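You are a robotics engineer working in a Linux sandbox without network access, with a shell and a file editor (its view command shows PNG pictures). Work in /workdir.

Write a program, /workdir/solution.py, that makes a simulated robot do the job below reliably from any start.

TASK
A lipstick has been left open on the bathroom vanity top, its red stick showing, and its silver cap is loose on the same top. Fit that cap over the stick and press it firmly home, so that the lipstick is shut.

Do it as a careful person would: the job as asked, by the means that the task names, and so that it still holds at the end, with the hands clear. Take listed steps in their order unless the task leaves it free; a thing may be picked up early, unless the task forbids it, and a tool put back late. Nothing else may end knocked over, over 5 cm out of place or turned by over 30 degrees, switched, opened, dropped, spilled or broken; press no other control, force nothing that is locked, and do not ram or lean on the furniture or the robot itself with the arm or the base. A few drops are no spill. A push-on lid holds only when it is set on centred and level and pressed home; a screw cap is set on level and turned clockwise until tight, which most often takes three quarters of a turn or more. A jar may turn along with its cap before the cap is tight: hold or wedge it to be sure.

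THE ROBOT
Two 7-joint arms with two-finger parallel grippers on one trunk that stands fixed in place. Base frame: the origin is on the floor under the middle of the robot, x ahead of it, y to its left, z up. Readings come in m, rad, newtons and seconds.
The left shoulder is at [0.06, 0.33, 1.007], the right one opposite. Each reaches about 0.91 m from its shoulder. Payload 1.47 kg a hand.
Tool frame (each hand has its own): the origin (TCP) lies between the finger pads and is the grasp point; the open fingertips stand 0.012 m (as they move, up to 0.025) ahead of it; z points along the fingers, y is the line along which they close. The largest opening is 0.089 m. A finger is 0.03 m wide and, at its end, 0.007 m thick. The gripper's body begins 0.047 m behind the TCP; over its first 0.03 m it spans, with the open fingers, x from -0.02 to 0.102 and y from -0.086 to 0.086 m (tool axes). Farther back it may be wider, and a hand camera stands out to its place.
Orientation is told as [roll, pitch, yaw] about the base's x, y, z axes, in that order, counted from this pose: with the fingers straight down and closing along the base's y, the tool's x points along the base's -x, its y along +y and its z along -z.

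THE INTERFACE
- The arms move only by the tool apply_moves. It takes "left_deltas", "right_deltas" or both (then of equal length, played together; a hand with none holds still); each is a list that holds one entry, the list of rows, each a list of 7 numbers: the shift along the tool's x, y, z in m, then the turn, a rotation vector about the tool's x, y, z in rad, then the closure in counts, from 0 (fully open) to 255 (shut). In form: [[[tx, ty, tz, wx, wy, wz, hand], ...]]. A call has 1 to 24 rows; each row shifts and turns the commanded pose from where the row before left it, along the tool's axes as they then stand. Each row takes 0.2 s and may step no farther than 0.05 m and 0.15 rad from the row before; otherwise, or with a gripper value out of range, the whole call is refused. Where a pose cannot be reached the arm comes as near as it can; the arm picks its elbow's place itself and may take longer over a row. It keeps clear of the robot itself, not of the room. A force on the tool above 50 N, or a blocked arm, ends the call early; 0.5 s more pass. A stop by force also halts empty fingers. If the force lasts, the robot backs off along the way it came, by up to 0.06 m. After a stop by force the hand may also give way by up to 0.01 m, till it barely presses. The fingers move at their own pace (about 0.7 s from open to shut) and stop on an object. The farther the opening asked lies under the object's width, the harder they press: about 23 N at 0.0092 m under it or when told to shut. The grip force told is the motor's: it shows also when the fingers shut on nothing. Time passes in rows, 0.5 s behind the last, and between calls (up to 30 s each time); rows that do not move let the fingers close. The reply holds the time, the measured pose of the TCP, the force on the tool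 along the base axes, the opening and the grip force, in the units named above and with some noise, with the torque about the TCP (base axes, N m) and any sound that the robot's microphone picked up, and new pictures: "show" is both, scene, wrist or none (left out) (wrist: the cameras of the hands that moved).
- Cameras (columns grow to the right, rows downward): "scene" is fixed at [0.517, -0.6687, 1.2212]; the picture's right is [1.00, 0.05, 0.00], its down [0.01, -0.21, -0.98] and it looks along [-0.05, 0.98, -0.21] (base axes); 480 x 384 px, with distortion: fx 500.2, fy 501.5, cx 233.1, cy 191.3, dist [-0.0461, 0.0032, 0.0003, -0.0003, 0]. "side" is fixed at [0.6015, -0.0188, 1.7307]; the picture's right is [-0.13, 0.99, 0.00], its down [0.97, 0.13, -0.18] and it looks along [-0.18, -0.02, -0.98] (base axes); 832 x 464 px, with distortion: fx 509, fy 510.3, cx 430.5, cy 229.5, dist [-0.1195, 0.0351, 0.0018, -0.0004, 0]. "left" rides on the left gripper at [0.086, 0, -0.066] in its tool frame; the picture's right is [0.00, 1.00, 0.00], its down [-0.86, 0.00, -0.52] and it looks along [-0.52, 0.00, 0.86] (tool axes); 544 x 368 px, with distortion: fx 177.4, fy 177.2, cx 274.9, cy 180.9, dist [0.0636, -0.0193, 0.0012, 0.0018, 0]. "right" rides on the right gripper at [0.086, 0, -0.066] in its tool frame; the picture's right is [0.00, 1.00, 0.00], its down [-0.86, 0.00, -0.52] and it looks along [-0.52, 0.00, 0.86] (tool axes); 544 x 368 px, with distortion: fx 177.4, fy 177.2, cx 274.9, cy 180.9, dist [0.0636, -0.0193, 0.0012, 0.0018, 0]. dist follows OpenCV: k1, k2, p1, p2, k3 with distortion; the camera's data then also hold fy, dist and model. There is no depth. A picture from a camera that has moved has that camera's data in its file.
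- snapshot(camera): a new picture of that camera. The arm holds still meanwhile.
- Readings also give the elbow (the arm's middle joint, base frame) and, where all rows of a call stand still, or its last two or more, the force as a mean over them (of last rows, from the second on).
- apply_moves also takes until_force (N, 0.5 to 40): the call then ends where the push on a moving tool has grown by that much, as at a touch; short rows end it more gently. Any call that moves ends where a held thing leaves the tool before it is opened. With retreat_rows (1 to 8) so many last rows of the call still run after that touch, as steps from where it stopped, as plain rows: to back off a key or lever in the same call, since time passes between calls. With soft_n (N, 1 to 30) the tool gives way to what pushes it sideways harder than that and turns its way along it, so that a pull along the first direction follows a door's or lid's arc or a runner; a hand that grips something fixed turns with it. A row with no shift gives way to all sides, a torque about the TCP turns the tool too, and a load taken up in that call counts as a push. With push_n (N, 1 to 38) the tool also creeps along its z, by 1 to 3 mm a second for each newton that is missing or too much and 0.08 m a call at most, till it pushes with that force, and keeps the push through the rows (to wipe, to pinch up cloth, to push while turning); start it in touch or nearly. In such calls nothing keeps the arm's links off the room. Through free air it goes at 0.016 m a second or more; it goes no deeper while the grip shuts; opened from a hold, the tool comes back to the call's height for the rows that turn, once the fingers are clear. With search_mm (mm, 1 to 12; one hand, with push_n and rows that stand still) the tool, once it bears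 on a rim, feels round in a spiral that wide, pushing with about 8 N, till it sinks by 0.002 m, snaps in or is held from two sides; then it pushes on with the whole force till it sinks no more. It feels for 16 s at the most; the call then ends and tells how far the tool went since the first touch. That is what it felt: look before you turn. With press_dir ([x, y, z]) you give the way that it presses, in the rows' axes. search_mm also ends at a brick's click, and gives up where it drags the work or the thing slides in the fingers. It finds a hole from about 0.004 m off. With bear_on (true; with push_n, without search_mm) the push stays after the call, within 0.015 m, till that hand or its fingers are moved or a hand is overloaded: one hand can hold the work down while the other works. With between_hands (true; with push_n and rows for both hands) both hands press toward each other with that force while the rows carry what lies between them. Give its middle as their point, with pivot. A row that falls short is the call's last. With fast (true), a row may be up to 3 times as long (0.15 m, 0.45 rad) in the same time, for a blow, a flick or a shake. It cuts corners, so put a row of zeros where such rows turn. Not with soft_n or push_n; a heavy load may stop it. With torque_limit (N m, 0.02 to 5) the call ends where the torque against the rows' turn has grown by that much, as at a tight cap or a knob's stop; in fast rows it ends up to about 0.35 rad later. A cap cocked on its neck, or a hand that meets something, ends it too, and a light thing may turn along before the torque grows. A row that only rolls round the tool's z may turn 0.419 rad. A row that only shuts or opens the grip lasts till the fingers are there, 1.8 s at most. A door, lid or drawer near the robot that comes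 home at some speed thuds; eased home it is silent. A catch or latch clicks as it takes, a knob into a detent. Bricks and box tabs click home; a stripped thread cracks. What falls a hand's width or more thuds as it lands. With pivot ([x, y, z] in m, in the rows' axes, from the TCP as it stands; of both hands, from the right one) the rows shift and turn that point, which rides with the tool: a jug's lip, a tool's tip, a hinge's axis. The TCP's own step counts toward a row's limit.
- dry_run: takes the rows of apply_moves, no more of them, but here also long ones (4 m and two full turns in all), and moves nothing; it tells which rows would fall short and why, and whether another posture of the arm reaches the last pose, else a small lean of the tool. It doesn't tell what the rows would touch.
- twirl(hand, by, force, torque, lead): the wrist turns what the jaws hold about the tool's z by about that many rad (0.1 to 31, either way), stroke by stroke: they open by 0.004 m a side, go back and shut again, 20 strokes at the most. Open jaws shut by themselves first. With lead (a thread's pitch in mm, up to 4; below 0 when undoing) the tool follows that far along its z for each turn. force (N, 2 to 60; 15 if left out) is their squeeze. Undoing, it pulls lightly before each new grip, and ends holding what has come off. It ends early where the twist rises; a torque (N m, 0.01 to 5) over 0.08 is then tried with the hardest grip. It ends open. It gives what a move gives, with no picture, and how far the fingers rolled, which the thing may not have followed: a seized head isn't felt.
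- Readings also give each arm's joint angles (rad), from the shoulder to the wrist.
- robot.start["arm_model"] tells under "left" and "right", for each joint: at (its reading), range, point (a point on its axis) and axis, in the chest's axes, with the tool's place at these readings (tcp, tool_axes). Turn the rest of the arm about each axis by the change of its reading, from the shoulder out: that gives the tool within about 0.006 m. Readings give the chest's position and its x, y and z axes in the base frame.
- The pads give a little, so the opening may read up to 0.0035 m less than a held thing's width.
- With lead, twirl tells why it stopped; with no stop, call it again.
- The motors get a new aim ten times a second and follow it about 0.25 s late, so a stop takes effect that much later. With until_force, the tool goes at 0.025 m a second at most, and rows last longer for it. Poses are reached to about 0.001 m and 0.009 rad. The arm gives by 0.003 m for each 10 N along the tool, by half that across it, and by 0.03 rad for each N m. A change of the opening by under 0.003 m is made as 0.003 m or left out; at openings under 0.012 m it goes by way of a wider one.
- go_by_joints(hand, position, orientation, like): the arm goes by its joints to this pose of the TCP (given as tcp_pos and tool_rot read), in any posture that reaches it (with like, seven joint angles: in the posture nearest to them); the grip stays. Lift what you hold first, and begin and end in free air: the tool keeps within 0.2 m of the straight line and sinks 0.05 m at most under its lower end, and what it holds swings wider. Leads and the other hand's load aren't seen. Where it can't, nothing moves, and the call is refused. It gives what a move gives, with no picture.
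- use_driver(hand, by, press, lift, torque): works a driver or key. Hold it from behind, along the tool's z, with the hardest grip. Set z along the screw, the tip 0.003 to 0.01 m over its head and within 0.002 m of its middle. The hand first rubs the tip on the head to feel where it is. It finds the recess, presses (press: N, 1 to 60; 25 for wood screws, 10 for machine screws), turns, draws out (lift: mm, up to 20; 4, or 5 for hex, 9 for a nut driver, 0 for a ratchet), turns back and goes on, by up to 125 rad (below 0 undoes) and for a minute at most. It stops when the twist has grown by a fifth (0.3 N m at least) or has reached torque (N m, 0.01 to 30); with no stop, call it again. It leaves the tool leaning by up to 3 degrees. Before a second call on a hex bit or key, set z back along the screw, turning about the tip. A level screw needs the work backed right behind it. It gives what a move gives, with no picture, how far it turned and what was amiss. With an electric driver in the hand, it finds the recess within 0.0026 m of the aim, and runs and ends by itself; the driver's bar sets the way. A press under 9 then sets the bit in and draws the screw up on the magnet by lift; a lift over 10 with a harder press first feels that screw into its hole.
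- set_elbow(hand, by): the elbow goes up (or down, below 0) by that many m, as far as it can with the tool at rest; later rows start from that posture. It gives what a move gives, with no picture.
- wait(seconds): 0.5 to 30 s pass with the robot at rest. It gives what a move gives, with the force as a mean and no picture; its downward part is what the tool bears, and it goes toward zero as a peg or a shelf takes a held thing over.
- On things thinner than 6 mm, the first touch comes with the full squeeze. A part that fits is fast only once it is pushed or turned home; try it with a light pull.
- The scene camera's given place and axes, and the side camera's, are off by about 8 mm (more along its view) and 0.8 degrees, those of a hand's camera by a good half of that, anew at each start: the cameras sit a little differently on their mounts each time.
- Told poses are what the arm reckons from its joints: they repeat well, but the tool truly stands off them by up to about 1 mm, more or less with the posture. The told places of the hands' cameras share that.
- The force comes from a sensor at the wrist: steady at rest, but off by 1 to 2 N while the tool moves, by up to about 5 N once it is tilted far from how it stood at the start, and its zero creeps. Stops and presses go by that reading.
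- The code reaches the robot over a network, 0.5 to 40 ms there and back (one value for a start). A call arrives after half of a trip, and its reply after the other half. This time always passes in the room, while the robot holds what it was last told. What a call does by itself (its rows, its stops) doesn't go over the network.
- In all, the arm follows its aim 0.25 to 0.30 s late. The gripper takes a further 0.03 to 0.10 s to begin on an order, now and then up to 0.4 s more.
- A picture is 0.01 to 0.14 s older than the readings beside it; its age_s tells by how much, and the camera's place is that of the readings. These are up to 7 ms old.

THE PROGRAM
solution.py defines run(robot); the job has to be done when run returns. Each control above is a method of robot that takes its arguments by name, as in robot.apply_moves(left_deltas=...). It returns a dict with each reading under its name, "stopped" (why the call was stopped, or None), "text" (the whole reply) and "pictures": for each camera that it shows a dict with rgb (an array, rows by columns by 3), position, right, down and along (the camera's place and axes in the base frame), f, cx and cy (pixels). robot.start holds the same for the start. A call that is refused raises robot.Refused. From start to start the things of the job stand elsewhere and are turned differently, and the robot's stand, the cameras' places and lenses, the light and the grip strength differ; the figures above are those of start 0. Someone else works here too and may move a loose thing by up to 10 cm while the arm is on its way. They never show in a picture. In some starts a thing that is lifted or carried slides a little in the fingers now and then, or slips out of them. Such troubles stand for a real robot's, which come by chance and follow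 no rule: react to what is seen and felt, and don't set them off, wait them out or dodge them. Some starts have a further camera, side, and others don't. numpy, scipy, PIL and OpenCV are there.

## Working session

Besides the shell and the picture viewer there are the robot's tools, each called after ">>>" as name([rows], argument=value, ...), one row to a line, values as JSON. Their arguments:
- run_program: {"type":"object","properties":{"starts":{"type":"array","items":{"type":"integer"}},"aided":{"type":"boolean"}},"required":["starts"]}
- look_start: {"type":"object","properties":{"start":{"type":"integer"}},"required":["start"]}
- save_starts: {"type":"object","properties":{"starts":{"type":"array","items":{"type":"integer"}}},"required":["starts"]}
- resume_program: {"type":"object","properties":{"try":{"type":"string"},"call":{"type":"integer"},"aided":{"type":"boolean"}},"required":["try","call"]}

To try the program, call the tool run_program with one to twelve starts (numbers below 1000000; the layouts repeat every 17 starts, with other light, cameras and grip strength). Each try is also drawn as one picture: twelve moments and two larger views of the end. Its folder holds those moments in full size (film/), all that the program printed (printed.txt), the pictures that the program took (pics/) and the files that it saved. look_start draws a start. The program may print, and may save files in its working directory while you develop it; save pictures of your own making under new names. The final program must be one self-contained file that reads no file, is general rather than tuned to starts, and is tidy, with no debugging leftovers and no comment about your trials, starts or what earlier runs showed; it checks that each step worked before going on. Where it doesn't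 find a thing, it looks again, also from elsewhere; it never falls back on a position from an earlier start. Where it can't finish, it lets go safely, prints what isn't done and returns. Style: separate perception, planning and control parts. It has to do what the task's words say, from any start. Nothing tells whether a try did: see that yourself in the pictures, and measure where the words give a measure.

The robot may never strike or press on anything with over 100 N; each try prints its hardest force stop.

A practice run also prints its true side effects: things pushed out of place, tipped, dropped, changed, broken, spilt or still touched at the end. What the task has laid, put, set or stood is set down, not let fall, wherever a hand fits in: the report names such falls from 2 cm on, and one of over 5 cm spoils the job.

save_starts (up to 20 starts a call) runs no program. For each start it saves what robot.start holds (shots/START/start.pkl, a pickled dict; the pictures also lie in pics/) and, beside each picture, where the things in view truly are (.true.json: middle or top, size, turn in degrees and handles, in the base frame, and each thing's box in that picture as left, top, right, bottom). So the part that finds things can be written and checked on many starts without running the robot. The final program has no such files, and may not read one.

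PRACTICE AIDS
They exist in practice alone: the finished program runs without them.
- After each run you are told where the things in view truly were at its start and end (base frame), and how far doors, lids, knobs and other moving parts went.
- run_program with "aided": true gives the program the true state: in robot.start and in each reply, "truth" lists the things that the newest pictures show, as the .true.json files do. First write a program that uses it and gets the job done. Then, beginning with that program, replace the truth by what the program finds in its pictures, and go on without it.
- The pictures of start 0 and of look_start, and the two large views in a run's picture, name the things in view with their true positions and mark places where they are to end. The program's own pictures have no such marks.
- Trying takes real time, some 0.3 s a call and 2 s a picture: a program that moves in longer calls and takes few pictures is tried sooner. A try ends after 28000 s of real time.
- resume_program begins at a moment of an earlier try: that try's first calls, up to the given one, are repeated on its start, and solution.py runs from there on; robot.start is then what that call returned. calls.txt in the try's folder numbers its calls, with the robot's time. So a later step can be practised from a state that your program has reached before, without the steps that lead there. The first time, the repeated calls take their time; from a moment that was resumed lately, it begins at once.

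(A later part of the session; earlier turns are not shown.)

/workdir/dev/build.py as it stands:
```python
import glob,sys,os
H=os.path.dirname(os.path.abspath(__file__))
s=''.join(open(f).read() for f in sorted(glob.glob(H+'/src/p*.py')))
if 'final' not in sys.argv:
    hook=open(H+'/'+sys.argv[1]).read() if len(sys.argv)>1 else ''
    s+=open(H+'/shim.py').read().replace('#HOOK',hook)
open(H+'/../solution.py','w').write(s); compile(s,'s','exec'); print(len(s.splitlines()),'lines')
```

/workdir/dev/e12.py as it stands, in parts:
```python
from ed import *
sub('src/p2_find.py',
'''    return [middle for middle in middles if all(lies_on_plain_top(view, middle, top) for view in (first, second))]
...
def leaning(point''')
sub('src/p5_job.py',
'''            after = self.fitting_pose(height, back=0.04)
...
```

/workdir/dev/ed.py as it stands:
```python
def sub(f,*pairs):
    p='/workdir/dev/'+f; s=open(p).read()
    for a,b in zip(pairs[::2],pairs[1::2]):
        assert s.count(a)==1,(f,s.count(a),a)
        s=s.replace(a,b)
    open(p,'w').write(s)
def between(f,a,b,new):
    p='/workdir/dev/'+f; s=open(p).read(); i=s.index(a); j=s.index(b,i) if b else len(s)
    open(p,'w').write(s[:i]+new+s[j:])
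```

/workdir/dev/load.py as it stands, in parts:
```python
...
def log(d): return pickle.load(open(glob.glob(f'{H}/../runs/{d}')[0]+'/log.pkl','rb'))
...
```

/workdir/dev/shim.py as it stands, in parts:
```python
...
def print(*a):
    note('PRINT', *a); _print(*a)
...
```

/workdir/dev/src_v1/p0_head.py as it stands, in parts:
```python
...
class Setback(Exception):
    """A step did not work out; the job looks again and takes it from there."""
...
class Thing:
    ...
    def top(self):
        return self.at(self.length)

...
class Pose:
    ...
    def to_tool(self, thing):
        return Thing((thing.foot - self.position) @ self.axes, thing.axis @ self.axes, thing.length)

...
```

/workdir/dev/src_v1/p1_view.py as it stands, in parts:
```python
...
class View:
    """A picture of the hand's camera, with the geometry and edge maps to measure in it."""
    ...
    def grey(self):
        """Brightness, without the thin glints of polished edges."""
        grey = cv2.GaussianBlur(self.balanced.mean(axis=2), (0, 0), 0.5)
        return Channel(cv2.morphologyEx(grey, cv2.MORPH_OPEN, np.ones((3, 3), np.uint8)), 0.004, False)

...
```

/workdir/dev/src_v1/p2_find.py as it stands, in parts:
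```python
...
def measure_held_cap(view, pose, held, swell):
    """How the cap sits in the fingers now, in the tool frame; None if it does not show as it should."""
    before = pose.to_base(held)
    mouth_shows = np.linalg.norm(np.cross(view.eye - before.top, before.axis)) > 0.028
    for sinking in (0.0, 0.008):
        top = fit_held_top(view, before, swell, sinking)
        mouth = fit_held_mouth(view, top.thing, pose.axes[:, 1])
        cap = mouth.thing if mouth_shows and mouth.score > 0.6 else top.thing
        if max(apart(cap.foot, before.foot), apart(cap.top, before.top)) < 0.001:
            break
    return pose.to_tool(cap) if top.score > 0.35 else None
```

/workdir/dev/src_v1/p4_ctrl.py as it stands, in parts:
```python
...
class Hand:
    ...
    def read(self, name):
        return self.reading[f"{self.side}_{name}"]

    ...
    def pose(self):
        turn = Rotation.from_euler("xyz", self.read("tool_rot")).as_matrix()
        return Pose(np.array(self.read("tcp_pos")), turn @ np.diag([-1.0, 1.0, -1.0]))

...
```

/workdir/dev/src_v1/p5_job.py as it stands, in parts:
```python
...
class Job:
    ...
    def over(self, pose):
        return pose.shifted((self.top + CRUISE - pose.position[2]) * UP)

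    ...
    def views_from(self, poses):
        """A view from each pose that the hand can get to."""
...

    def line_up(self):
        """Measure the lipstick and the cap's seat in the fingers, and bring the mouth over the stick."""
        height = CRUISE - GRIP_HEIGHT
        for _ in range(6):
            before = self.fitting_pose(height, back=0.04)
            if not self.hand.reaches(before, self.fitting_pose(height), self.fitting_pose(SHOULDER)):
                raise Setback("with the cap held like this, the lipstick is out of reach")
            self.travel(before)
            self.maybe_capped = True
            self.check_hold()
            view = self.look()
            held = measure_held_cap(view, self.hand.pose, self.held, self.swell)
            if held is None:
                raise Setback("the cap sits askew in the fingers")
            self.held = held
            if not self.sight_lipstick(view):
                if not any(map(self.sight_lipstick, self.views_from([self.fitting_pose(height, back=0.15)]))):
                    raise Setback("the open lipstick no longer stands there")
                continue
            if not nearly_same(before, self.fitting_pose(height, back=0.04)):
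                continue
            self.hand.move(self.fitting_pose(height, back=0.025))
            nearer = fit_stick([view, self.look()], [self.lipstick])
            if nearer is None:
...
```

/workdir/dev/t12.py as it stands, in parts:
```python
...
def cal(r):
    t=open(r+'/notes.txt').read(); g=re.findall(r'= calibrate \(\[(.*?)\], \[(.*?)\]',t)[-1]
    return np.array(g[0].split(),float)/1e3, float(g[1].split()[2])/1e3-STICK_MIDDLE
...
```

View /workdir/runs/024_start5820/film.png

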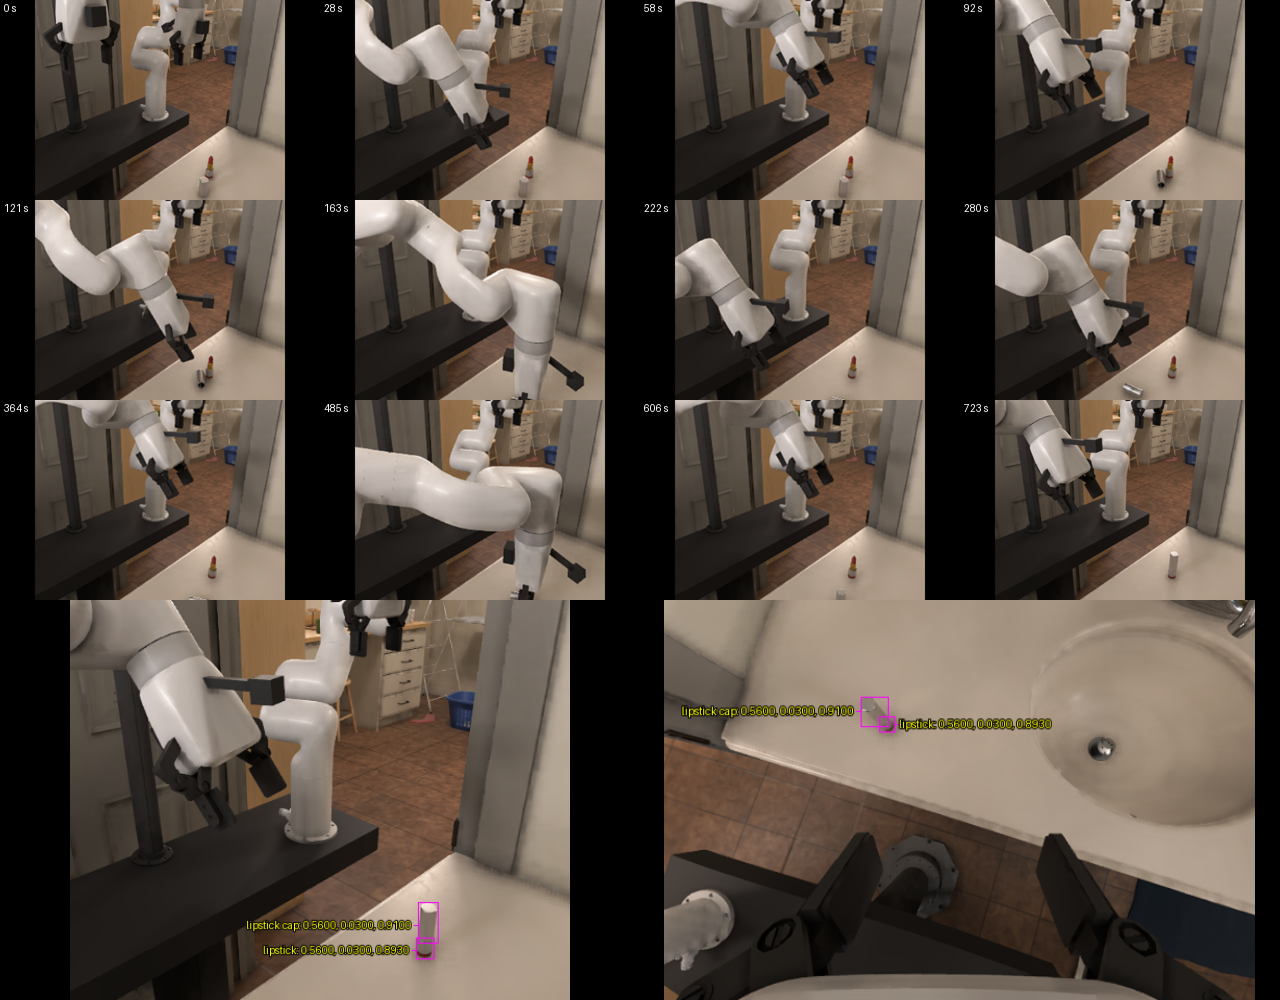

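>>> run_program(starts=[34008,51025,68010,85011,102012,119001,136002,153009,170013,187014,204007,221008])

```text
start 34008: the program ran to its end; ended at 175 s after 119 calls; force stops 0; side effects: none; picture: runs/025_start34008/film.png
truly, at the start (base frame, m): lipstick middle [0.671, 0.048, 0.893], turned 61.0 degrees; vanity light switch middle [0.656, 0.333, 1.196], turned to -0.0 degrees (shut 0.0, open 44.0); lipstick cap middle [0.53, 0.01, 0.883], turned -90.0 degrees; exhaust fan switch middle [0.704, 0.333, 1.196], turned to -0.0 degrees (shut 0.0, open 44.0)
truly, at the end (base frame, m): lipstick middle [0.671, 0.049, 0.893], turned 61.0 degrees; lipstick cap middle [0.671, 0.049, 0.91], turned -96.0 degrees; left tip-out tray middle [0.423, -0.173, 0.717], turned to -0.0 degrees (shut 0.0, open 40.0); vanity light switch middle [0.656, 0.333, 1.196], turned to -0.0 degrees (shut 0.0, open 44.0); exhaust fan switch middle [0.704, 0.333, 1.196], turned to -0.0 degrees (shut 0.0, open 44.0)
truly, parts that move: vanity light switch turns from 0 (shut) to 44 (open) degrees: -0 at the start, -0 to -0 on the way, -0 at the end; exhaust fan switch turns from 0 (shut) to 44 (open) degrees: -0 at the start, -0 to -0 on the way, -0 at the end; left tip-out tray turns from 0 (shut) to 40 (open) degrees: -0 at the start, -0 to -0 on the way, -0 at the end; hand soap bottle pump slides from 0 (shut) to 8 (open) mm: -0 at the start, -0 to -0 on the way, -0 at the end; left vanity drawer slides from 0 (shut) to 328 (open) mm: 0 at the start, 0 to 0 on the way, 0 at the end; basin stopper slides from 0 (shut) to 15 (open) mm: 0 at the start, 0 to 0 on the way, 0 at the end
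Done: the cap is on the lipstick and pressed home.

start 51025: the program ran to its end; ended at 202 s after 128 calls; force stops 0; side effects: none; picture: runs/025_start51025/film.png
truly, at the start (base frame, m): lipstick middle [0.671, 0.048, 0.893], turned 61.0 degrees; vanity light switch middle [0.656, 0.333, 1.196], turned to -0.0 degrees (shut 0.0, open 44.0); exhaust fan switch middle [0.704, 0.333, 1.196], turned to -0.0 degrees (shut 0.0, open 44.0); lipstick cap middle [0.53, 0.01, 0.883], turned -90.0 degrees; left vanity drawer middle [0.576, 0.196, 0.706], slid to 0.0 (shut 0.0, open 0.328)
truly, at the end (base frame, m): lipstick middle [0.671, 0.047, 0.893], turned 61.0 degrees; lipstick cap middle [0.671, 0.047, 0.91], turned -95.0 degrees; left tip-out tray middle [0.423, -0.173, 0.717], turned to -0.0 degrees (shut 0.0, open 40.0); vanity light switch middle [0.656, 0.333, 1.196], turned to -0.0 degrees (shut 0.0, open 44.0); exhaust fan switch middle [0.704, 0.333, 1.196], turned to -0.0 degrees (shut 0.0, open 44.0)
truly, parts that move: vanity light switch turns from 0 (shut) to 44 (open) degrees: -0 at the start, -0 to -0 on the way, -0 at the end; exhaust fan switch turns from 0 (shut) to 44 (open) degrees: -0 at the start, -0 to -0 on the way, -0 at the end; left vanity drawer slides from 0 (shut) to 328 (open) mm: 0 at the start, 0 to 0 on the way, 0 at the end; left tip-out tray turns from 0 (shut) to 40 (open) degrees: -0 at the start, -0 to -0 on the way, -0 at the end; faucet lever turns from 0 (shut) to 25 (open) degrees: -0 at the start, -0 to -0 on the way, -0 at the end; basin stopper slides from 0 (shut) to 15 (open) mm: 0 at the start, 0 to 0 on the way, 0 at the end
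Done: the cap is on the lipstick and pressed home.

start 68010: the program ran to its end; ended at 173 s after 116 calls; force stops 0; side effects: none; picture: runs/025_start68010/film.png
truly, at the start (base frame, m): lipstick middle [0.637, 0.057, 0.893], turned 101.0 degrees; vanity light switch middle [0.706, 0.283, 1.196], turned to -0.0 degrees (shut 0.0, open 44.0); lipstick cap middle [0.58, -0.04, 0.883], turned -90.0 degrees; exhaust fan switch middle [0.754, 0.283, 1.196], turned to -0.0 degrees (shut 0.0, open 44.0)
truly, at the end (base frame, m): lipstick middle [0.636, 0.057, 0.893], turned 100.0 degrees; lipstick cap middle [0.636, 0.057, 0.91], turned -86.0 degrees; left tip-out tray middle [0.473, -0.223, 0.717], turned to -0.0 degrees (shut 0.0, open 40.0); vanity light switch middle [0.706, 0.283, 1.196], turned to -0.0 degrees (shut 0.0, open 44.0)
truly, parts that move: vanity light switch turns from 0 (shut) to 44 (open) degrees: -0 at the start, -0 to -0 on the way, -0 at the end; exhaust fan switch turns from 0 (shut) to 44 (open) degrees: -0 at the start, -0 to -0 on the way, -0 at the end; left tip-out tray turns from 0 (shut) to 40 (open) degrees: -0 at the start, -0 to -0 on the way, -0 at the end; left vanity drawer slides from 0 (shut) to 328 (open) mm: 0 at the start, 0 to 0 on the way, 0 at the end; basin stopper slides from 0 (shut) to 15 (open) mm: 0 at the start, 0 to 0 on the way, 0 at the end
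Done: the cap is on the lipstick and pressed home.

start 85011: the program ran to its end; ended at 333 s after 201 calls; force stops 0; side effects: none; picture: runs/025_start85011/film.png
truly, at the start (base frame, m): lipstick middle [0.533, 0.053, 0.893], turned 17.0 degrees; lipstick cap middle [0.58, 0.01, 0.883], turned -90.0 degrees; left tip-out tray middle [0.473, -0.173, 0.717], turned to -0.0 degrees (shut 0.0, open 40.0)
truly, at the end (base frame, m): lipstick middle [0.533, 0.054, 0.893], turned 19.0 degrees; lipstick cap middle [0.533, 0.054, 0.91], turned -117.0 degrees; left tip-out tray middle [0.473, -0.173, 0.717], turned to -0.0 degrees (shut 0.0, open 40.0)
truly, parts that move: left tip-out tray turns from 0 (shut) to 40 (open) degrees: -0 at the start, -0 to -0 on the way, -0 at the end; hand soap bottle pump slides from 0 (shut) to 8 (open) mm: -0 at the start, -0 to -0 on the way, -0 at the end; left vanity drawer slides from 0 (shut) to 328 (open) mm: 0 at the start, 0 to 0 on the way, 0 at the end; basin stopper slides from 0 (shut) to 15 (open) mm: 0 at the start, 0 to 0 on the way, 0 at the end
Setback: the cap sits askew in the fingers.
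Setback: the cap sits askew in the fingers.
Done: the cap is on the lipstick and pressed home.

start 102012: the program ran to its end; ended at 191 s after 121 calls; force stops 0; side effects: none; picture: runs/025_start102012/film.png
truly, at the start (base frame, m): lipstick middle [0.698, 0.138, 0.893], turned -117.0 degrees; lipstick cap middle [0.53, 0.01, 0.883], turned -90.0 degrees; vanity light switch middle [0.656, 0.333, 1.196], turned to -0.0 degrees (shut 0.0, open 44.0); exhaust fan switch middle [0.704, 0.333, 1.196], turned to -0.0 degrees (shut 0.0, open 44.0); left tip-out tray middle [0.423, -0.173, 0.717], turned to -0.0 degrees (shut 0.0, open 40.0)
truly, at the end (base frame, m): lipstick middle [0.697, 0.138, 0.893], turned -118.0 degrees; left tip-out tray middle [0.423, -0.173, 0.717], turned to -0.0 degrees (shut 0.0, open 40.0); vanity light switch middle [0.656, 0.333, 1.196], turned to -0.0 degrees (shut 0.0, open 44.0); lipstick cap middle [0.697, 0.138, 0.91], turned -92.0 degrees; exhaust fan switch middle [0.704, 0.333, 1.196], turned to -0.0 degrees (shut 0.0, open 44.0)
truly, parts that move: vanity light switch turns from 0 (shut) to 44 (open) degrees: -0 at the start, -0 to -0 on the way, -0 at the end; exhaust fan switch turns from 0 (shut) to 44 (open) degrees: -0 at the start, -0 to -0 on the way, -0 at the end; left tip-out tray turns from 0 (shut) to 40 (open) degrees: -0 at the start, -0 to -0 on the way, -0 at the end; hand soap bottle pump slides from 0 (shut) to 8 (open) mm: -0 at the start, -0 to -0 on the way, -0 at the end; faucet lever turns from 0 (shut) to 25 (open) degrees: -0 at the start, -0 to -0 on the way, -0 at the end; left vanity drawer slides from 0 (shut) to 328 (open) mm: 0 at the start, 0 to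 0 on the way, 0 at the end; basin stopper slides from 0 (shut) to 15 (open) mm: 0 at the start, 0 to 0 on the way, 0 at the end
Done: the cap is on the lipstick and pressed home.

start 119001: the program ran to its end; ended at 170 s after 115 calls; force stops 0; side effects: none; picture: runs/025_start119001/film.png
truly, at the start (base frame, m): lipstick middle [0.643, 0.064, 0.893], turned -170.0 degrees; lipstick cap middle [0.58, -0.04, 0.883], turned -90.0 degrees; vanity light switch middle [0.706, 0.283, 1.196], turned to -0.0 degrees (shut 0.0, open 44.0); left tip-out tray middle [0.473, -0.223, 0.717], turned to -0.0 degrees (shut 0.0, open 40.0)
truly, at the end (base frame, m): lipstick middle [0.643, 0.064, 0.893], turned -171.0 degrees; lipstick cap middle [0.643, 0.064, 0.91], turned -86.0 degrees; left tip-out tray middle [0.473, -0.223, 0.717], turned to -0.0 degrees (shut 0.0, open 40.0); vanity light switch middle [0.706, 0.283, 1.196], turned to -0.0 degrees (shut 0.0, open 44.0)
truly, parts that move: vanity light switch turns from 0 (shut) to 44 (open) degrees: -0 at the start, -0 to -0 on the way, -0 at the end; left tip-out tray turns from 0 (shut) to 40 (open) degrees: -0 at the start, -0 to -0 on the way, -0 at the end; hand soap bottle pump slides from 0 (shut) to 8 (open) mm: -0 at the start, -0 to -0 on the way, -0 at the end; left vanity drawer slides from 0 (shut) to 328 (open) mm: 0 at the start, 0 to 0 on the way, 0 at the end; basin stopper slides from 0 (shut) to 15 (open) mm: 0 at the start, 0 to 0 on the way, 0 at the end
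Done: the cap is on the lipstick and pressed home.

start 136002: the program ran to its end; ended at 182 s after 117 calls; force stops 0; side effects: none; picture: runs/025_start136002/film.png
truly, at the start (base frame, m): lipstick middle [0.735, -0.018, 0.893], turned -86.0 degrees; lipstick cap middle [0.58, -0.04, 0.883], turned -90.0 degrees; vanity light switch middle [0.706, 0.283, 1.196], turned to -0.0 degrees (shut 0.0, open 44.0); exhaust fan switch middle [0.754, 0.283, 1.196], turned to -0.0 degrees (shut 0.0, open 44.0); left tip-out tray middle [0.473, -0.223, 0.717], turned to -0.0 degrees (shut 0.0, open 40.0)
truly, at the end (base frame, m): lipstick middle [0.734, -0.019, 0.893], turned -87.0 degrees; lipstick cap middle [0.734, -0.019, 0.91], turned -95.0 degrees; left tip-out tray middle [0.473, -0.223, 0.717], turned to -0.0 degrees (shut 0.0, open 40.0); vanity light switch middle [0.706, 0.283, 1.196], turned to -0.0 degrees (shut 0.0, open 44.0)
truly, parts that move: vanity light switch turns from 0 (shut) to 44 (open) degrees: -0 at the start, -0 to -0 on the way, -0 at the end; exhaust fan switch turns from 0 (shut) to 44 (open) degrees: -0 at the start, -0 to -0 on the way, -0 at the end; left tip-out tray turns from 0 (shut) to 40 (open) degrees: -0 at the start, -0 to -0 on the way, -0 at the end; left vanity drawer slides from 0 (shut) to 328 (open) mm: 0 at the start, 0 to 0 on the way, 0 at the end; basin stopper slides from 0 (shut) to 15 (open) mm: 0 at the start, 0 to 0 on the way, 0 at the end; faucet lever turns from 0 (shut) to 25 (open) degrees: -0 at the start, -0 to -0 on the way, -0 at the end; faucet temperature collar turns from -45 (shut) to 45 (open) degrees: 0 at the start, 0 to 0 on the way, 0 at the end
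Done: the cap is on the lipstick and pressed home.

start 153009: the program ran to its end; ended at 181 s after 116 calls; force stops 0; side effects: none; picture: runs/025_start153009/film.png
truly, at the start (base frame, m): lipstick middle [0.698, 0.043, 0.893], turned -65.0 degrees; vanity light switch middle [0.706, 0.283, 1.196], turned to -0.0 degrees (shut 0.0, open 44.0); lipstick cap middle [0.58, -0.04, 0.883], turned -90.0 degrees; exhaust fan switch middle [0.754, 0.283, 1.196], turned to -0.0 degrees (shut 0.0, open 44.0)
truly, at the end (base frame, m): lipstick middle [0.697, 0.043, 0.893], turned -66.0 degrees; lipstick cap middle [0.697, 0.043, 0.91], turned -90.0 degrees; left tip-out tray middle [0.473, -0.223, 0.717], turned to -0.0 degrees (shut 0.0, open 40.0); vanity light switch middle [0.706, 0.283, 1.196], turned to -0.0 degrees (shut 0.0, open 44.0)
truly, parts that move: vanity light switch turns from 0 (shut) to 44 (open) degrees: -0 at the start, -0 to -0 on the way, -0 at the end; exhaust fan switch turns from 0 (shut) to 44 (open) degrees: -0 at the start, -0 to -0 on the way, -0 at the end; left tip-out tray turns from 0 (shut) to 40 (open) degrees: -0 at the start, -0 to -0 on the way, -0 at the end; left vanity drawer slides from 0 (shut) to 328 (open) mm: 0 at the start, 0 to 0 on the way, 0 at the end; basin stopper slides from 0 (shut) to 15 (open) mm: 0 at the start, 0 to 0 on the way, 0 at the end
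Done: the cap is on the lipstick and pressed home.

start 170013: the program ran to its end; ended at 180 s after 117 calls; force stops 0; side effects: none; picture: runs/025_start170013/film.png
truly, at the start (base frame, m): lipstick middle [0.69, 0.064, 0.893], turned -111.0 degrees; lipstick cap middle [0.58, -0.04, 0.883], turned -90.0 degrees; vanity light switch middle [0.706, 0.283, 1.196], turned to -0.0 degrees (shut 0.0, open 44.0); left tip-out tray middle [0.473, -0.223, 0.717], turned to -0.0 degrees (shut 0.0, open 40.0); exhaust fan switch middle [0.754, 0.283, 1.196], turned to -0.0 degrees (shut 0.0, open 44.0)
truly, at the end (base frame, m): lipstick middle [0.689, 0.064, 0.893], turned -111.0 degrees; lipstick cap middle [0.689, 0.064, 0.91], turned -87.0 degrees; left tip-out tray middle [0.473, -0.223, 0.717], turned to -0.0 degrees (shut 0.0, open 40.0); vanity light switch middle [0.706, 0.283, 1.196], turned to -0.0 degrees (shut 0.0, open 44.0)
truly, parts that move: vanity light switch turns from 0 (shut) to 44 (open) degrees: -0 at the start, -0 to -0 on the way, -0 at the end; left tip-out tray turns from 0 (shut) to 40 (open) degrees: -0 at the start, -0 to -0 on the way, -0 at the end; exhaust fan switch turns from 0 (shut) to 44 (open) degrees: -0 at the start, -0 to -0 on the way, -0 at the end; hand soap bottle pump slides from 0 (shut) to 8 (open) mm: -0 at the start, -0 to -0 on the way, -0 at the end; left vanity drawer slides from 0 (shut) to 328 (open) mm: 0 at the start, 0 to 0 on the way, 0 at the end; basin stopper slides from 0 (shut) to 15 (open) mm: 0 at the start, 0 to 0 on the way, 0 at the end
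Done: the cap is on the lipstick and pressed home.

start 187014: the program ran to its end; ended at 179 s after 116 calls; force stops 0; side effects: none; picture: runs/025_start187014/film.png
truly, at the start (base frame, m): lipstick middle [0.561, 0.149, 0.893], turned 120.0 degrees; lipstick cap middle [0.58, 0.01, 0.883], turned -90.0 degrees
truly, at the end (base frame, m): lipstick middle [0.561, 0.149, 0.893], turned 119.0 degrees; lipstick cap middle [0.561, 0.149, 0.91], turned -83.0 degrees; left tip-out tray middle [0.473, -0.172, 0.717], turned to -0.0 degrees (shut 0.0, open 40.0)
truly, parts that move: left tip-out tray turns from 0 (shut) to 40 (open) degrees: -0 at the start, -0 to -0 on the way, -0 at the end; hand soap bottle pump slides from 0 (shut) to 8 (open) mm: -0 at the start, -0 to -0 on the way, -0 at the end; left vanity drawer slides from 0 (shut) to 328 (open) mm: 0 at the start, 0 to 0 on the way, 0 at the end; basin stopper slides from 0 (shut) to 15 (open) mm: 0 at the start, 0 to 0 on the way, 0 at the end
Done: the cap is on the lipstick and pressed home.

start 204007: the program ran to its end; ended at 190 s after 124 calls; force stops 0; side effects: none; picture: runs/025_start204007/film.png
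truly, at the start (base frame, m): lipstick middle [0.729, 0.04, 0.893], turned -179.0 degrees; lipstick cap middle [0.58, -0.04, 0.883], turned -90.0 degrees; vanity light switch middle [0.706, 0.283, 1.196], turned to -0.0 degrees (shut 0.0, open 44.0); exhaust fan switch middle [0.754, 0.283, 1.196], turned to -0.0 degrees (shut 0.0, open 44.0); left tip-out tray middle [0.473, -0.222, 0.717], turned to -0.0 degrees (shut 0.0, open 40.0)
truly, at the end (base frame, m): lipstick middle [0.729, 0.039, 0.893], turned -180.0 degrees; left tip-out tray middle [0.473, -0.222, 0.717], turned to -0.0 degrees (shut 0.0, open 40.0); lipstick cap middle [0.729, 0.039, 0.91], turned -95.0 degrees; vanity light switch middle [0.706, 0.283, 1.196], turned to -0.0 degrees (shut 0.0, open 44.0)
truly, parts that move: vanity light switch turns from 0 (shut) to 44 (open) degrees: -0 at the start, -0 to -0 on the way, -0 at the end; exhaust fan switch turns from 0 (shut) to 44 (open) degrees: -0 at the start, -0 to -0 on the way, -0 at the end; left tip-out tray turns from 0 (shut) to 40 (open) degrees: -0 at the start, -0 to -0 on the way, -0 at the end; hand soap bottle pump slides from 0 (shut) to 8 (open) mm: -0 at the start, -0 to -0 on the way, -0 at the end; left vanity drawer slides from 0 (shut) to 328 (open) mm: 0 at the start, 0 to 0 on the way, 0 at the end; basin stopper slides from 0 (shut) to 15 (open) mm: 0 at the start, 0 to 0 on the way, 0 at the end
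Done: the cap is on the lipstick and pressed home.

start 221008: the program ran to its end; ended at 173 s after 116 calls; force stops 0; side effects: none; picture: runs/025_start221008/film.png
truly, at the start (base frame, m): lipstick middle [0.671, 0.048, 0.893], turned 61.0 degrees; lipstick cap middle [0.53, 0.01, 0.883], turned -90.0 degrees; vanity light switch middle [0.656, 0.333, 1.196], turned to -0.0 degrees (shut 0.0, open 44.0); exhaust fan switch middle [0.704, 0.333, 1.196], turned to -0.0 degrees (shut 0.0, open 44.0); left tip-out tray middle [0.423, -0.173, 0.717], turned to -0.0 degrees (shut 0.0, open 40.0)
truly, at the end (base frame, m): lipstick middle [0.67, 0.048, 0.893], turned 61.0 degrees; lipstick cap middle [0.67, 0.048, 0.91], turned -95.0 degrees; left tip-out tray middle [0.423, -0.173, 0.717], turned to -0.0 degrees (shut 0.0, open 40.0); vanity light switch middle [0.656, 0.333, 1.196], turned to -0.0 degrees (shut 0.0, open 44.0); exhaust fan switch middle [0.704, 0.333, 1.196], turned to -0.0 degrees (shut 0.0, open 44.0)
truly, parts that move: vanity light switch turns from 0 (shut) to 44 (open) degrees: -0 at the start, -0 to -0 on the way, -0 at the end; exhaust fan switch turns from 0 (shut) to 44 (open) degrees: -0 at the start, -0 to -0 on the way, -0 at the end; left tip-out tray turns from 0 (shut) to 40 (open) degrees: -0 at the start, -0 to -0 on the way, -0 at the end; hand soap bottle pump slides from 0 (shut) to 8 (open) mm: -0 at the start, -0 to -0 on the way, -0 at the end; left vanity drawer slides from 0 (shut) to 328 (open) mm: 0 at the start, 0 to 0 on the way, 0 at the end; basin stopper slides from 0 (shut) to 15 (open) mm: 0 at the start, 0 to 0 on the way, 0 at the end
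Done: the cap is on the lipstick and pressed home.
```

```bash
cd /workdir/runs/025_start85011; ls pics | grep png | tr '\n' ' '; echo; grep snapshot calls.txt | tr '\n' ';'; python - <<'EOF'
import glob,cv2,numpy as np
fs=sorted(glob.glob('pics/*right.png'))
ims=[]
for f in fs[12:]:
    im=cv2.imread(f)[90:290,175:375]; im=cv2.resize(im,(250,250),interpolation=cv2.INTER_CUBIC)
    cv2.putText(im,f[5:8],(3,14),0,.5,(0,255,255),1); ims.append(im)
while len(ims)%6: ims.append(np.zeros_like(ims[0]))
cv2.imwrite('/workdir/view/a.png',np.vstack([np.hstack(ims[i:i+6]) for i in range(0,len(ims),6)]))
EOF
```

```text
000_left.png 000_right.png 000_scene.png 000_side.png 006_right.png 010_right.png 013_right.png 017_right.png 020_right.png 024_right.png 027_right.png 031_right.png 034_right.png 038_right.png 042_right.png 046_right.png 049_right.png 052_right.png 057_right.png 061_right.png 066_right.png 078_right.png 082_right.png 085_right.png 089_right.png 093_right.png 097_right.png 100_right.png 104_right.png 108_right.png 111_right.png 115_right.png 119_right.png 124_right.png 133_right.png 137_right.png 140_right.png 144_right.png 147_right.png 151_right.png 154_right.png 158_right.png 161_right.png 164_right.png 168_right.png 172_right.png 176_right.png 178_right.png 180_right.png 226_right.png 229_right.png 232_right.png 
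5 11.3 s snapshot;8 18.4 s snapshot;11 20.7 s snapshot;14 24.8 s snapshot;17 27.4 s snapshot;20 30.1 s snapshot;23 32.7 s snapshot;26 35.5 s snapshot;29 37.7 s snapshot;32 47.6 s snapshot;35 54.8 s snapshot;38 62.6 s snapshot;41 65.3 s snapshot;44 67.1 s snapshot;48 72.2 s snapshot;51 76.7 s snapshot;55 84.9 s snapshot;64 108.3 s snapshot;67 110.9 s snapshot;70 112.7 s snapshot;73 124.0 s snapshot;76 131.1 s snapshot;79 138.3 s snapshot;82 145.4 s snapshot;85 153.0 s snapshot;88 155.6 s snapshot;91 157.5 s snapshot;95 162.6 s snapshot;98 167.2 s snapshot;102 175.4 s snapshot;110 197.8 s snapshot;113 200.4 s snapshot;116 202.2 s snapshot;119 213.5 s snapshot;122 220.6 s snapshot;125 227.7 s snapshot;128 234.9 s snapshot;131 242.6 s snapshot;134 245.2 s snapshot;137 247.0 s snapshot;141 251.7 s snapshot;144 256.1 s snapshot;148 264.4 s snapshot;150 266.0 s snapshot;152 268.0 s snapshot;194 317.6 s snapshot;197 320.2 s snapshot;200 322.0 s snapshot;
```

View /workdir/view/a.png

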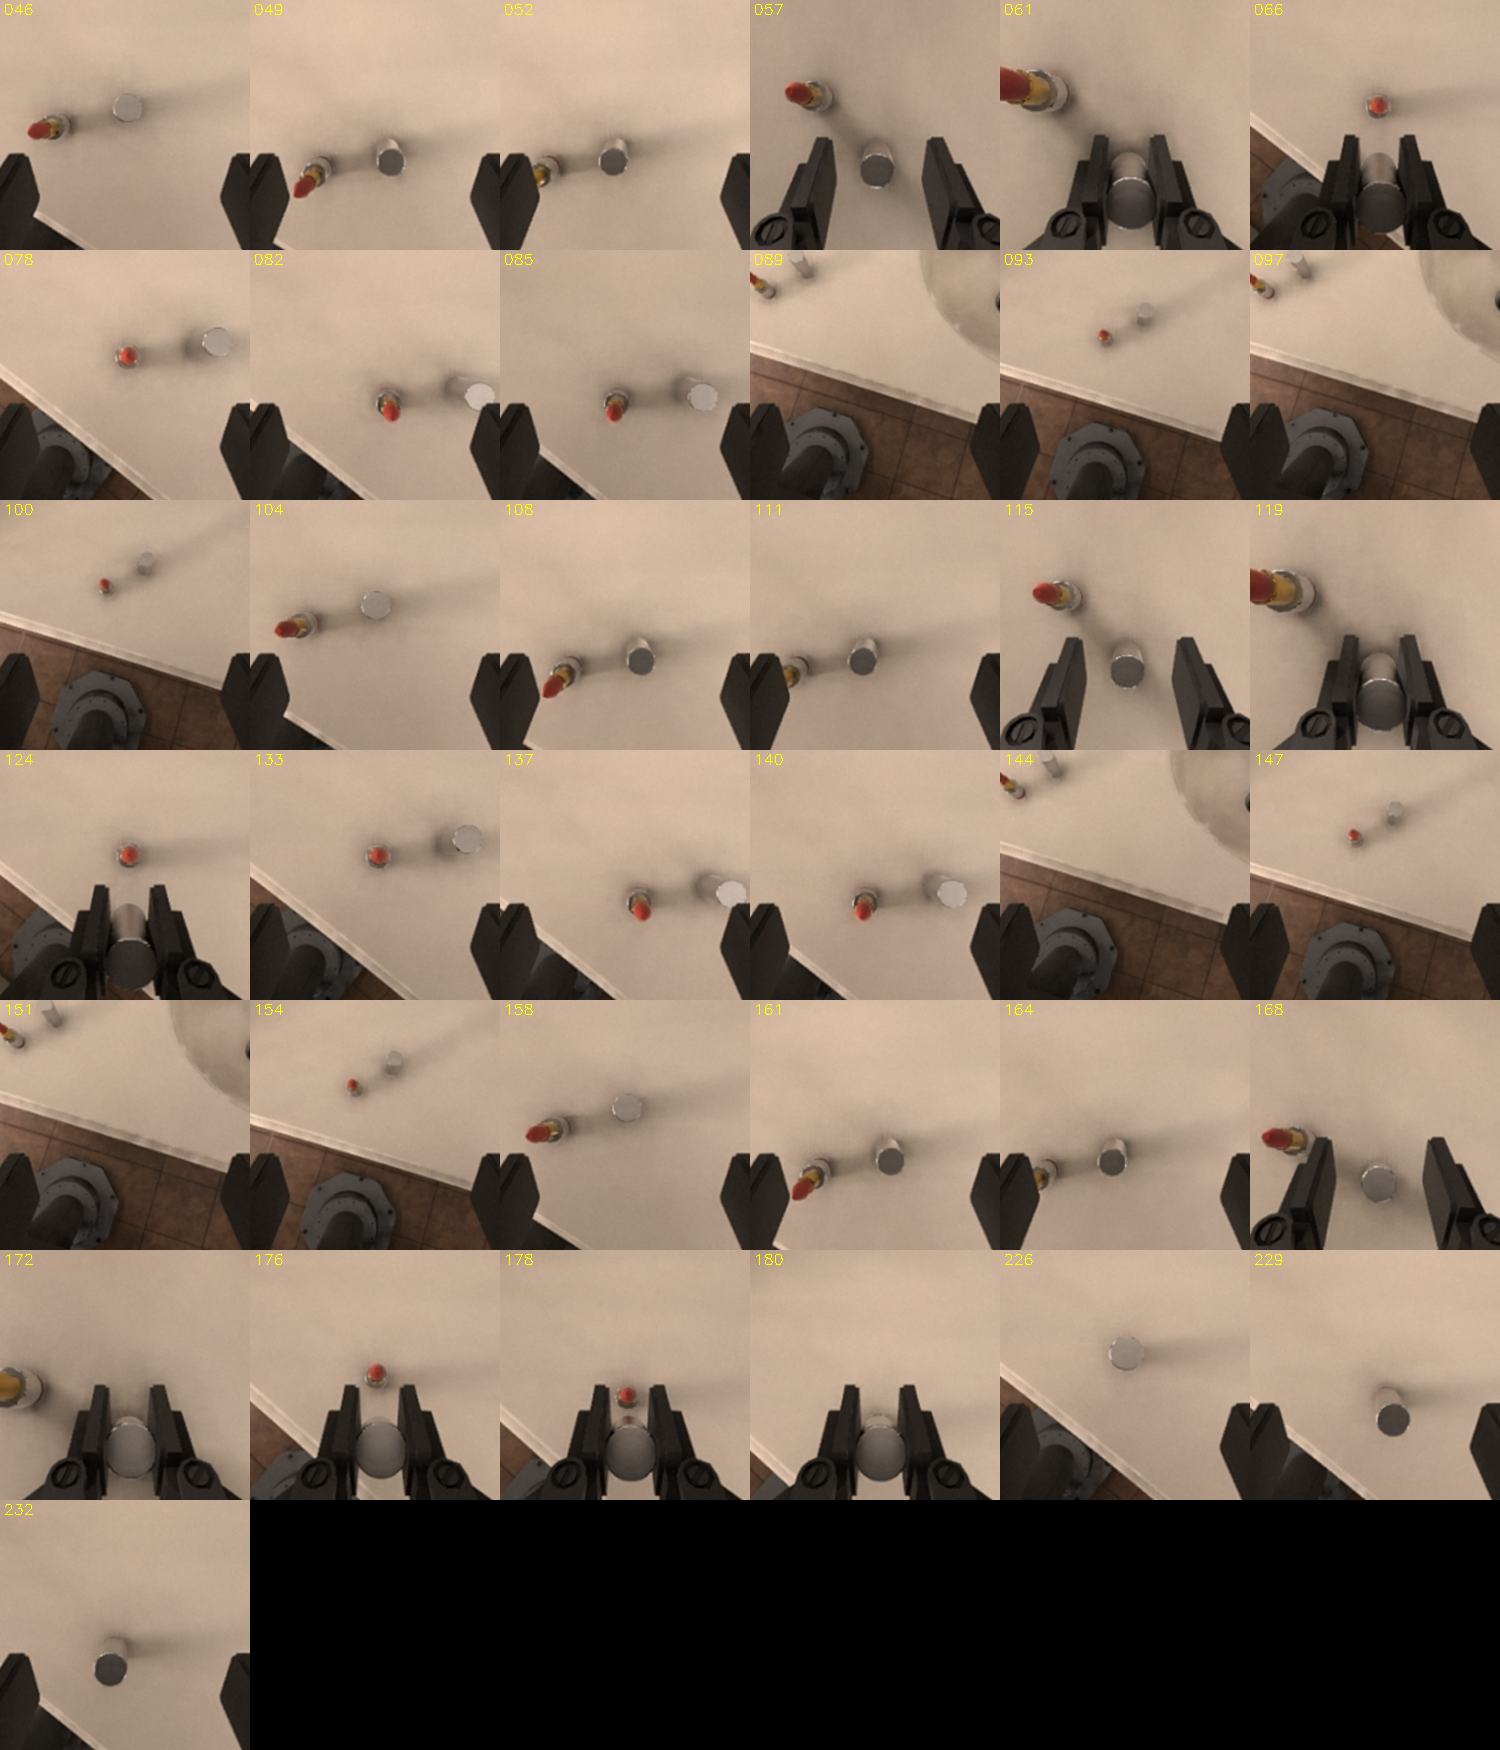

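```bash
cd /workdir/dev; python build.py; cat load.py t12.py | head -60
```

```text
1366 lines
import pickle,glob,numpy as np,os,sys,time
np.set_printoptions(precision=2,suppress=True,linewidth=220)
H=os.path.dirname(os.path.abspath(__file__))
def source(upto='p9'): return ''.join(open(f).read() for f in sorted(glob.glob(H+'/src/p*.py')) if os.path.basename(f)[:2]<=upto)
exec(compile(source(),'sol','exec'),globals())
def log(d): return pickle.load(open(glob.glob(f'{H}/../runs/{d}')[0]+'/log.pkl','rb'))
def foot(l,n):
    t=l['truth'][n]; return np.array([*t['centre'][:2],0.86])
def cal6(by):
    V={t:View(by[t]['pic'],np.zeros(6)) for t in by}
    lip=triangulate_stick(V['surveyA'],V['surveyB']); first=lip
    if lip is None: lip=Thing(foot(by['cal0'],'lipstick'),UP,.066)
    S=[]; top=lip.foot[2]; m=np.zeros(6); sc=[]
    for t in ['surveyA','surveyB','cal0','cal1','cal2','cal4','cal5']:
        if t not in V: continue
        V[t].remount(m); f=find_stick(V[t],top)
        sc.append((f.score,f.swell) if f else (0,0))
        if f: S.append((V[t],V[t].project(f.thing.at(STICK_MIDDLE))))
        if len(S)>=2:
            m,p,miss=calibrate(S,lip.at(STICK_MIDDLE)); top=p[2]-STICK_MIDDLE
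    for v in V.values(): v.remount(m)
    return V,m,p-STICK_MIDDLE*UP,miss,first,np.array(sc).T
from load import *
import re
def cal(r):
    t=open(r+'/notes.txt').read(); g=re.findall(r'= calibrate \(\[(.*?)\], \[(.*?)\]',t)[-1]
    return np.array(g[0].split(),float)/1e3, float(g[1].split()[2])/1e3-STICK_MIDDLE
def show(t,T): return t and ((t.middle-T['centre'])*1e3,round(np.degrees(azimuth_of(t.axis))),bool(t.stands))
if __name__=='__main__':
  for d in sorted(glob.glob('../runs/013_start*'))+['../runs/014_start5']:
    L=log(os.path.basename(d)); m,top=cal(d); ls=L[-6:] if '013' in d else [L[i] for i in (34,35,36,41,42,43)]
    V=[View(l['pic'],m) for l in ls]; T=ls[-1]['truth']['lipstick']
    print(d[8:],'yaw',T['yaw'])
    for a,b in ((0,1),(1,2),(0,2)):
        t=locate_lipstick(V[a],V[b],top)
        print('    ',a,b,show(t,T),'close',t and show(fit_stick(V[3:],[t]),T))
  for r in sorted(glob.glob('../runs/01[0124]_*')):
    L=log(os.path.basename(r)); m,top=cal(r)
    f=locate_lipstick(View(L[0]['pic'],m),View(L[1]['pic'],m),top); print(r[8:],f and (f.middle-L[0]['truth']['lipstick']['centre'])*1e3,end='; ')
```

>>> run_program(starts=[85011], aided=true)

```text
start 85011: the program ran to its end; ended at 250 s after 162 calls; force stops 0; side effects: none; picture: runs/026_start85011/film.png
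truly, at the start (base frame, m): lipstick middle [0.533, 0.053, 0.893], turned 17.0 degrees; lipstick cap middle [0.58, 0.01, 0.883], turned -90.0 degrees; left tip-out tray middle [0.473, -0.173, 0.717], turned to -0.0 degrees (shut 0.0, open 40.0)
truly, at the end (base frame, m): lipstick middle [0.533, 0.052, 0.893], turned 17.0 degrees; lipstick cap middle [0.533, 0.052, 0.91], turned -142.0 degrees; left tip-out tray middle [0.473, -0.173, 0.717], turned to -0.0 degrees (shut 0.0, open 40.0)
truly, parts that move: left tip-out tray turns from 0 (shut) to 40 (open) degrees: -0 at the start, -0 to -0 on the way, -0 at the end; hand soap bottle pump slides from 0 (shut) to 8 (open) mm: -0 at the start, -0 to -0 on the way, -0 at the end; left vanity drawer slides from 0 (shut) to 328 (open) mm: 0 at the start, 0 to 0 on the way, 0 at the end; basin stopper slides from 0 (shut) to 15 (open) mm: 0 at the start, 0 to 0 on the way, 0 at the end
Setback: the cap sits askew in the fingers.
Done: the cap is on the lipstick and pressed home.
pics 36 t 250.0 real 377
```

```bash
cd /workdir/dev; grep -n "fit_held\|measure_held\|PRINT\|pic .*\(pick_up\|line_up\)" /workdir/runs/026_start85011/notes.txt | cut -c1-210
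```

```text
87:  pic 14 pick_up ('ick', [0.533, 0.053, 0.893], 0) ('cap', [0.58, 0.01, 0.883], 0)
91:  pic 15 pick_up ('ick', [0.533, 0.053, 0.893], 0) ('cap', [0.579, 0.01, 0.884], 0)
92:= fit_held_top T[580.91   9.   858.83][   0.    0. 1000.] s0.48 w-0.42
96:  pic 16 put_on/line_up ('ick', [0.533, 0.053, 0.893], 0) ('cap', [0.502, 0.03, 0.958], 0)
97:= fit_held_top T[502.91  29.38 933.23][  1.15  -4.61 999.99] s0.35 w-0.42
98:= fit_held_mouth T[503.51  29.87 933.24][-11.78 -15.05 999.82] s0.94 w0.00
99:= fit_held_top T[503.08  29.62 933.99][  1.15  -4.61 999.99] s0.35 w-0.42
100:= fit_held_mouth T[503.57  30.02 933.99][ -9.48 -13.19 999.87] s0.93 w0.00
101:= measure_held_cap None
102:PRINT Setback: the cap sits askew in the fingers.
165:  pic 27 pick_up ('ick', [0.533, 0.053, 0.893], 0) ('cap', [0.58, 0.009, 0.883], 0)
169:  pic 28 pick_up ('ick', [0.533, 0.053, 0.893], 0) ('cap', [0.581, 0.009, 0.884], 0)
170:= fit_held_top T[582.28   8.46 858.83][   0.    0. 1000.] s0.49 w-0.55
174:  pic 29 put_on/line_up ('ick', [0.533, 0.053, 0.893], 0) ('cap', [0.501, 0.028, 0.96], 3)
175:= fit_held_top T[500.84  27.   933.93][  2.95  -2.06 999.99] s0.20 w-0.55
176:= fit_held_mouth T[503.59  29.22 934.06][-55.56 -49.42 997.23] s0.87 w0.00
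177:= fit_held_top T[500.92  26.6  932.93][  2.95  -2.06 999.99] s0.39 w-0.55
178:= fit_held_mouth T[503.65  28.81 933.06][-55.15 -49.09 997.27] s0.89 w0.00
179:= measure_held_cap T[-20.22   0.9   35.94][ 435.13    0.   -900.37]
184:  pic 30 put_on/line_up ('ick', [0.533, 0.053, 0.893], 0) ('cap', [0.502, 0.029, 0.96], 1)
185:= fit_held_top T[502.71  27.72 933.65][ -1.9    4.25 999.99] s0.60 w-0.55
186:= fit_held_mouth T[502.83  27.82 933.65][ -4.49   2.18 999.99] s0.93 w0.00
187:= measure_held_cap T[-20.17   0.82  35.96][ 432.14    0.   -901.81]
191:  pic 31 put_on/line_up ('ick', [0.533, 0.053, 0.893], 0) ('cap', [0.515, 0.038, 0.96], 1)
194:  pic 32 put_on/line_up/has_slid ('ick', [0.533, 0.053, 0.893], 0) ('cap', [0.534, 0.055, 0.96], 2)
195:= fit_held_top T[534.2   54.09 933.85][  4.29  -2.32 999.99] s0.74 w-0.55
253:PRINT Done: the cap is on the lipstick and pressed home.
```

```bash
cd /workdir/dev; python - <<'EOF'
import glob,re,numpy as np
rows={'pick_up':[],'line_up':[],'has_slid':[]}
for f in sorted(glob.glob('../runs/0[12]*/notes.txt')):
    L=open(f).read().split('\n')
    for i,l in enumerate(L[:-1]):
        if l.startswith('  pic') and L[i+1].startswith('= fit_held_top'):
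            k=l.split()[2].split('/')[-1]
            if k in rows: rows[k].append((float(re.search(r' s(-?[\d.]+) w',L[i+1]).group(1)),f.split('/')[2]+':'+l.split()[1]))
for k,v in rows.items():
    v.sort(); print(k,len(v),np.percentile([x[0] for x in v],[10,25,50,75]),v[:9])
EOF
cat > t30.py <<'EOF'
from load import *
from t12 import cal
L=log('026_start85011'); m,top=cal('../runs/026_start85011')
ims=[]
for i in (15,16,28,29,30,32):
    l=L[i]; v=View(l['pic'],m)
    a=l['pic']['rgb'][200:290,240:320][...,::-1]; g=np.clip(v.grey.image[200:290,240:320]*400,0,255).astype(np.uint8)
    ims.append(np.vstack([cv2.resize(a,None,fx=3,fy=3,interpolation=cv2.INTER_CUBIC),cv2.cvtColor(cv2.resize(g,None,fx=3,fy=3,interpolation=cv2.INTER_CUBIC),cv2.COLOR_GRAY2BGR)]))
    print(i,v.grey.floor)
cv2.imwrite('/workdir/view/a.png',np.hstack(ims))
EOF
python t30.py
```

```text
pick_up 96 [0.535  0.5775 0.62   0.67  ] [(0.36, '016_start5:16'), (0.48, '015_start100:15'), (0.48, '026_start85011:15'), (0.49, '026_start85011:28'), (0.5, '016_start3:19'), (0.5, '016_start6:18'), (0.51, '011_start1:15'), (0.52, '016_start1:25'), (0.53, '012_start11:15')]
line_up 116 [0.545 0.61  0.66  0.69 ] [(0.2, '026_start85011:29'), (0.21, '014_start5:20'), (0.35, '026_start85011:16'), (0.38, '012_start11:16'), (0.38, '016_start3:57'), (0.45, '012_start13:16'), (0.46, '016_start1:26'), (0.51, '018_start1:49'), (0.53, '014_start1:16')]
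has_slid 119 [0.55 0.61 0.65 0.68] [(0.34, '016_start3:60'), (0.46, '016_start1:28'), (0.49, '016_start3:67'), (0.5, '016_start3:65'), (0.51, '015_start108:21'), (0.51, '016_start3:66'), (0.52, '015_start108:20'), (0.53, '014_start1:18'), (0.53, '016_start3:64')]
15 0.004
16 0.004129508044570684
28 0.004
29 0.00410601356998086
30 0.004036991391330957
32 0.004
```

View /workdir/view/a.png

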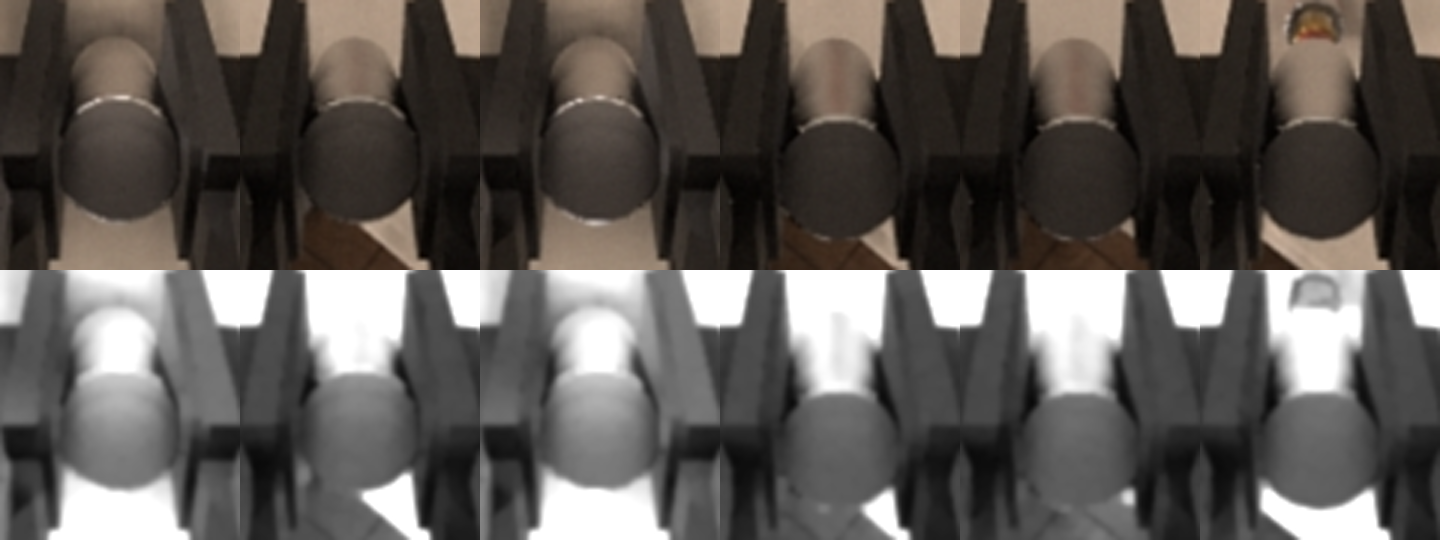

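```bash
cd /workdir/dev; cat > e13.py <<'EOF'
from ed import *
sub('src/p2_find.py',
'''    """How the cap sits in the fingers now, in the tool frame; None if it does not show as it should."""
''','''    """How the cap sits in the fingers now, in the tool frame."""
''',
'''    return pose.to_tool(cap) if top.score > 0.35 else None
''','''    return replace(top, thing=pose.to_tool(cap))
''')
sub('src/p5_job.py',
'''            held = measure_held_cap(view, self.hand.pose, self.held, self.swell)
            if held is None:
                raise Setback("the cap sits askew in the fingers")
            self.held = held
''','''            self.measure_seat(view)
''',
'''    def line_up(self):
''','''    def measure_seat(self, view):
        """Measure the cap in the fingers; if a dark ground hides its rim, look where it was taken too."""
        seats = [measure_held_cap(view, self.hand.pose, self.held, self.swell)]
        if seats[0].score < 0.5:
            seats += [measure_held_cap(other, self.hand.pose, self.held, self.swell)
                      for other in self.views_from([self.over(self.taken_at)])]
        seat = max(seats, key=lambda each: each.score)
        if seat.score < 0.35:
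            raise Setback("the cap does not show squarely between the fingers")
        self.held = seat.thing

    def line_up(self):
''')
EOF
python e13.py; python build.py
```

```text
1374 lines
```

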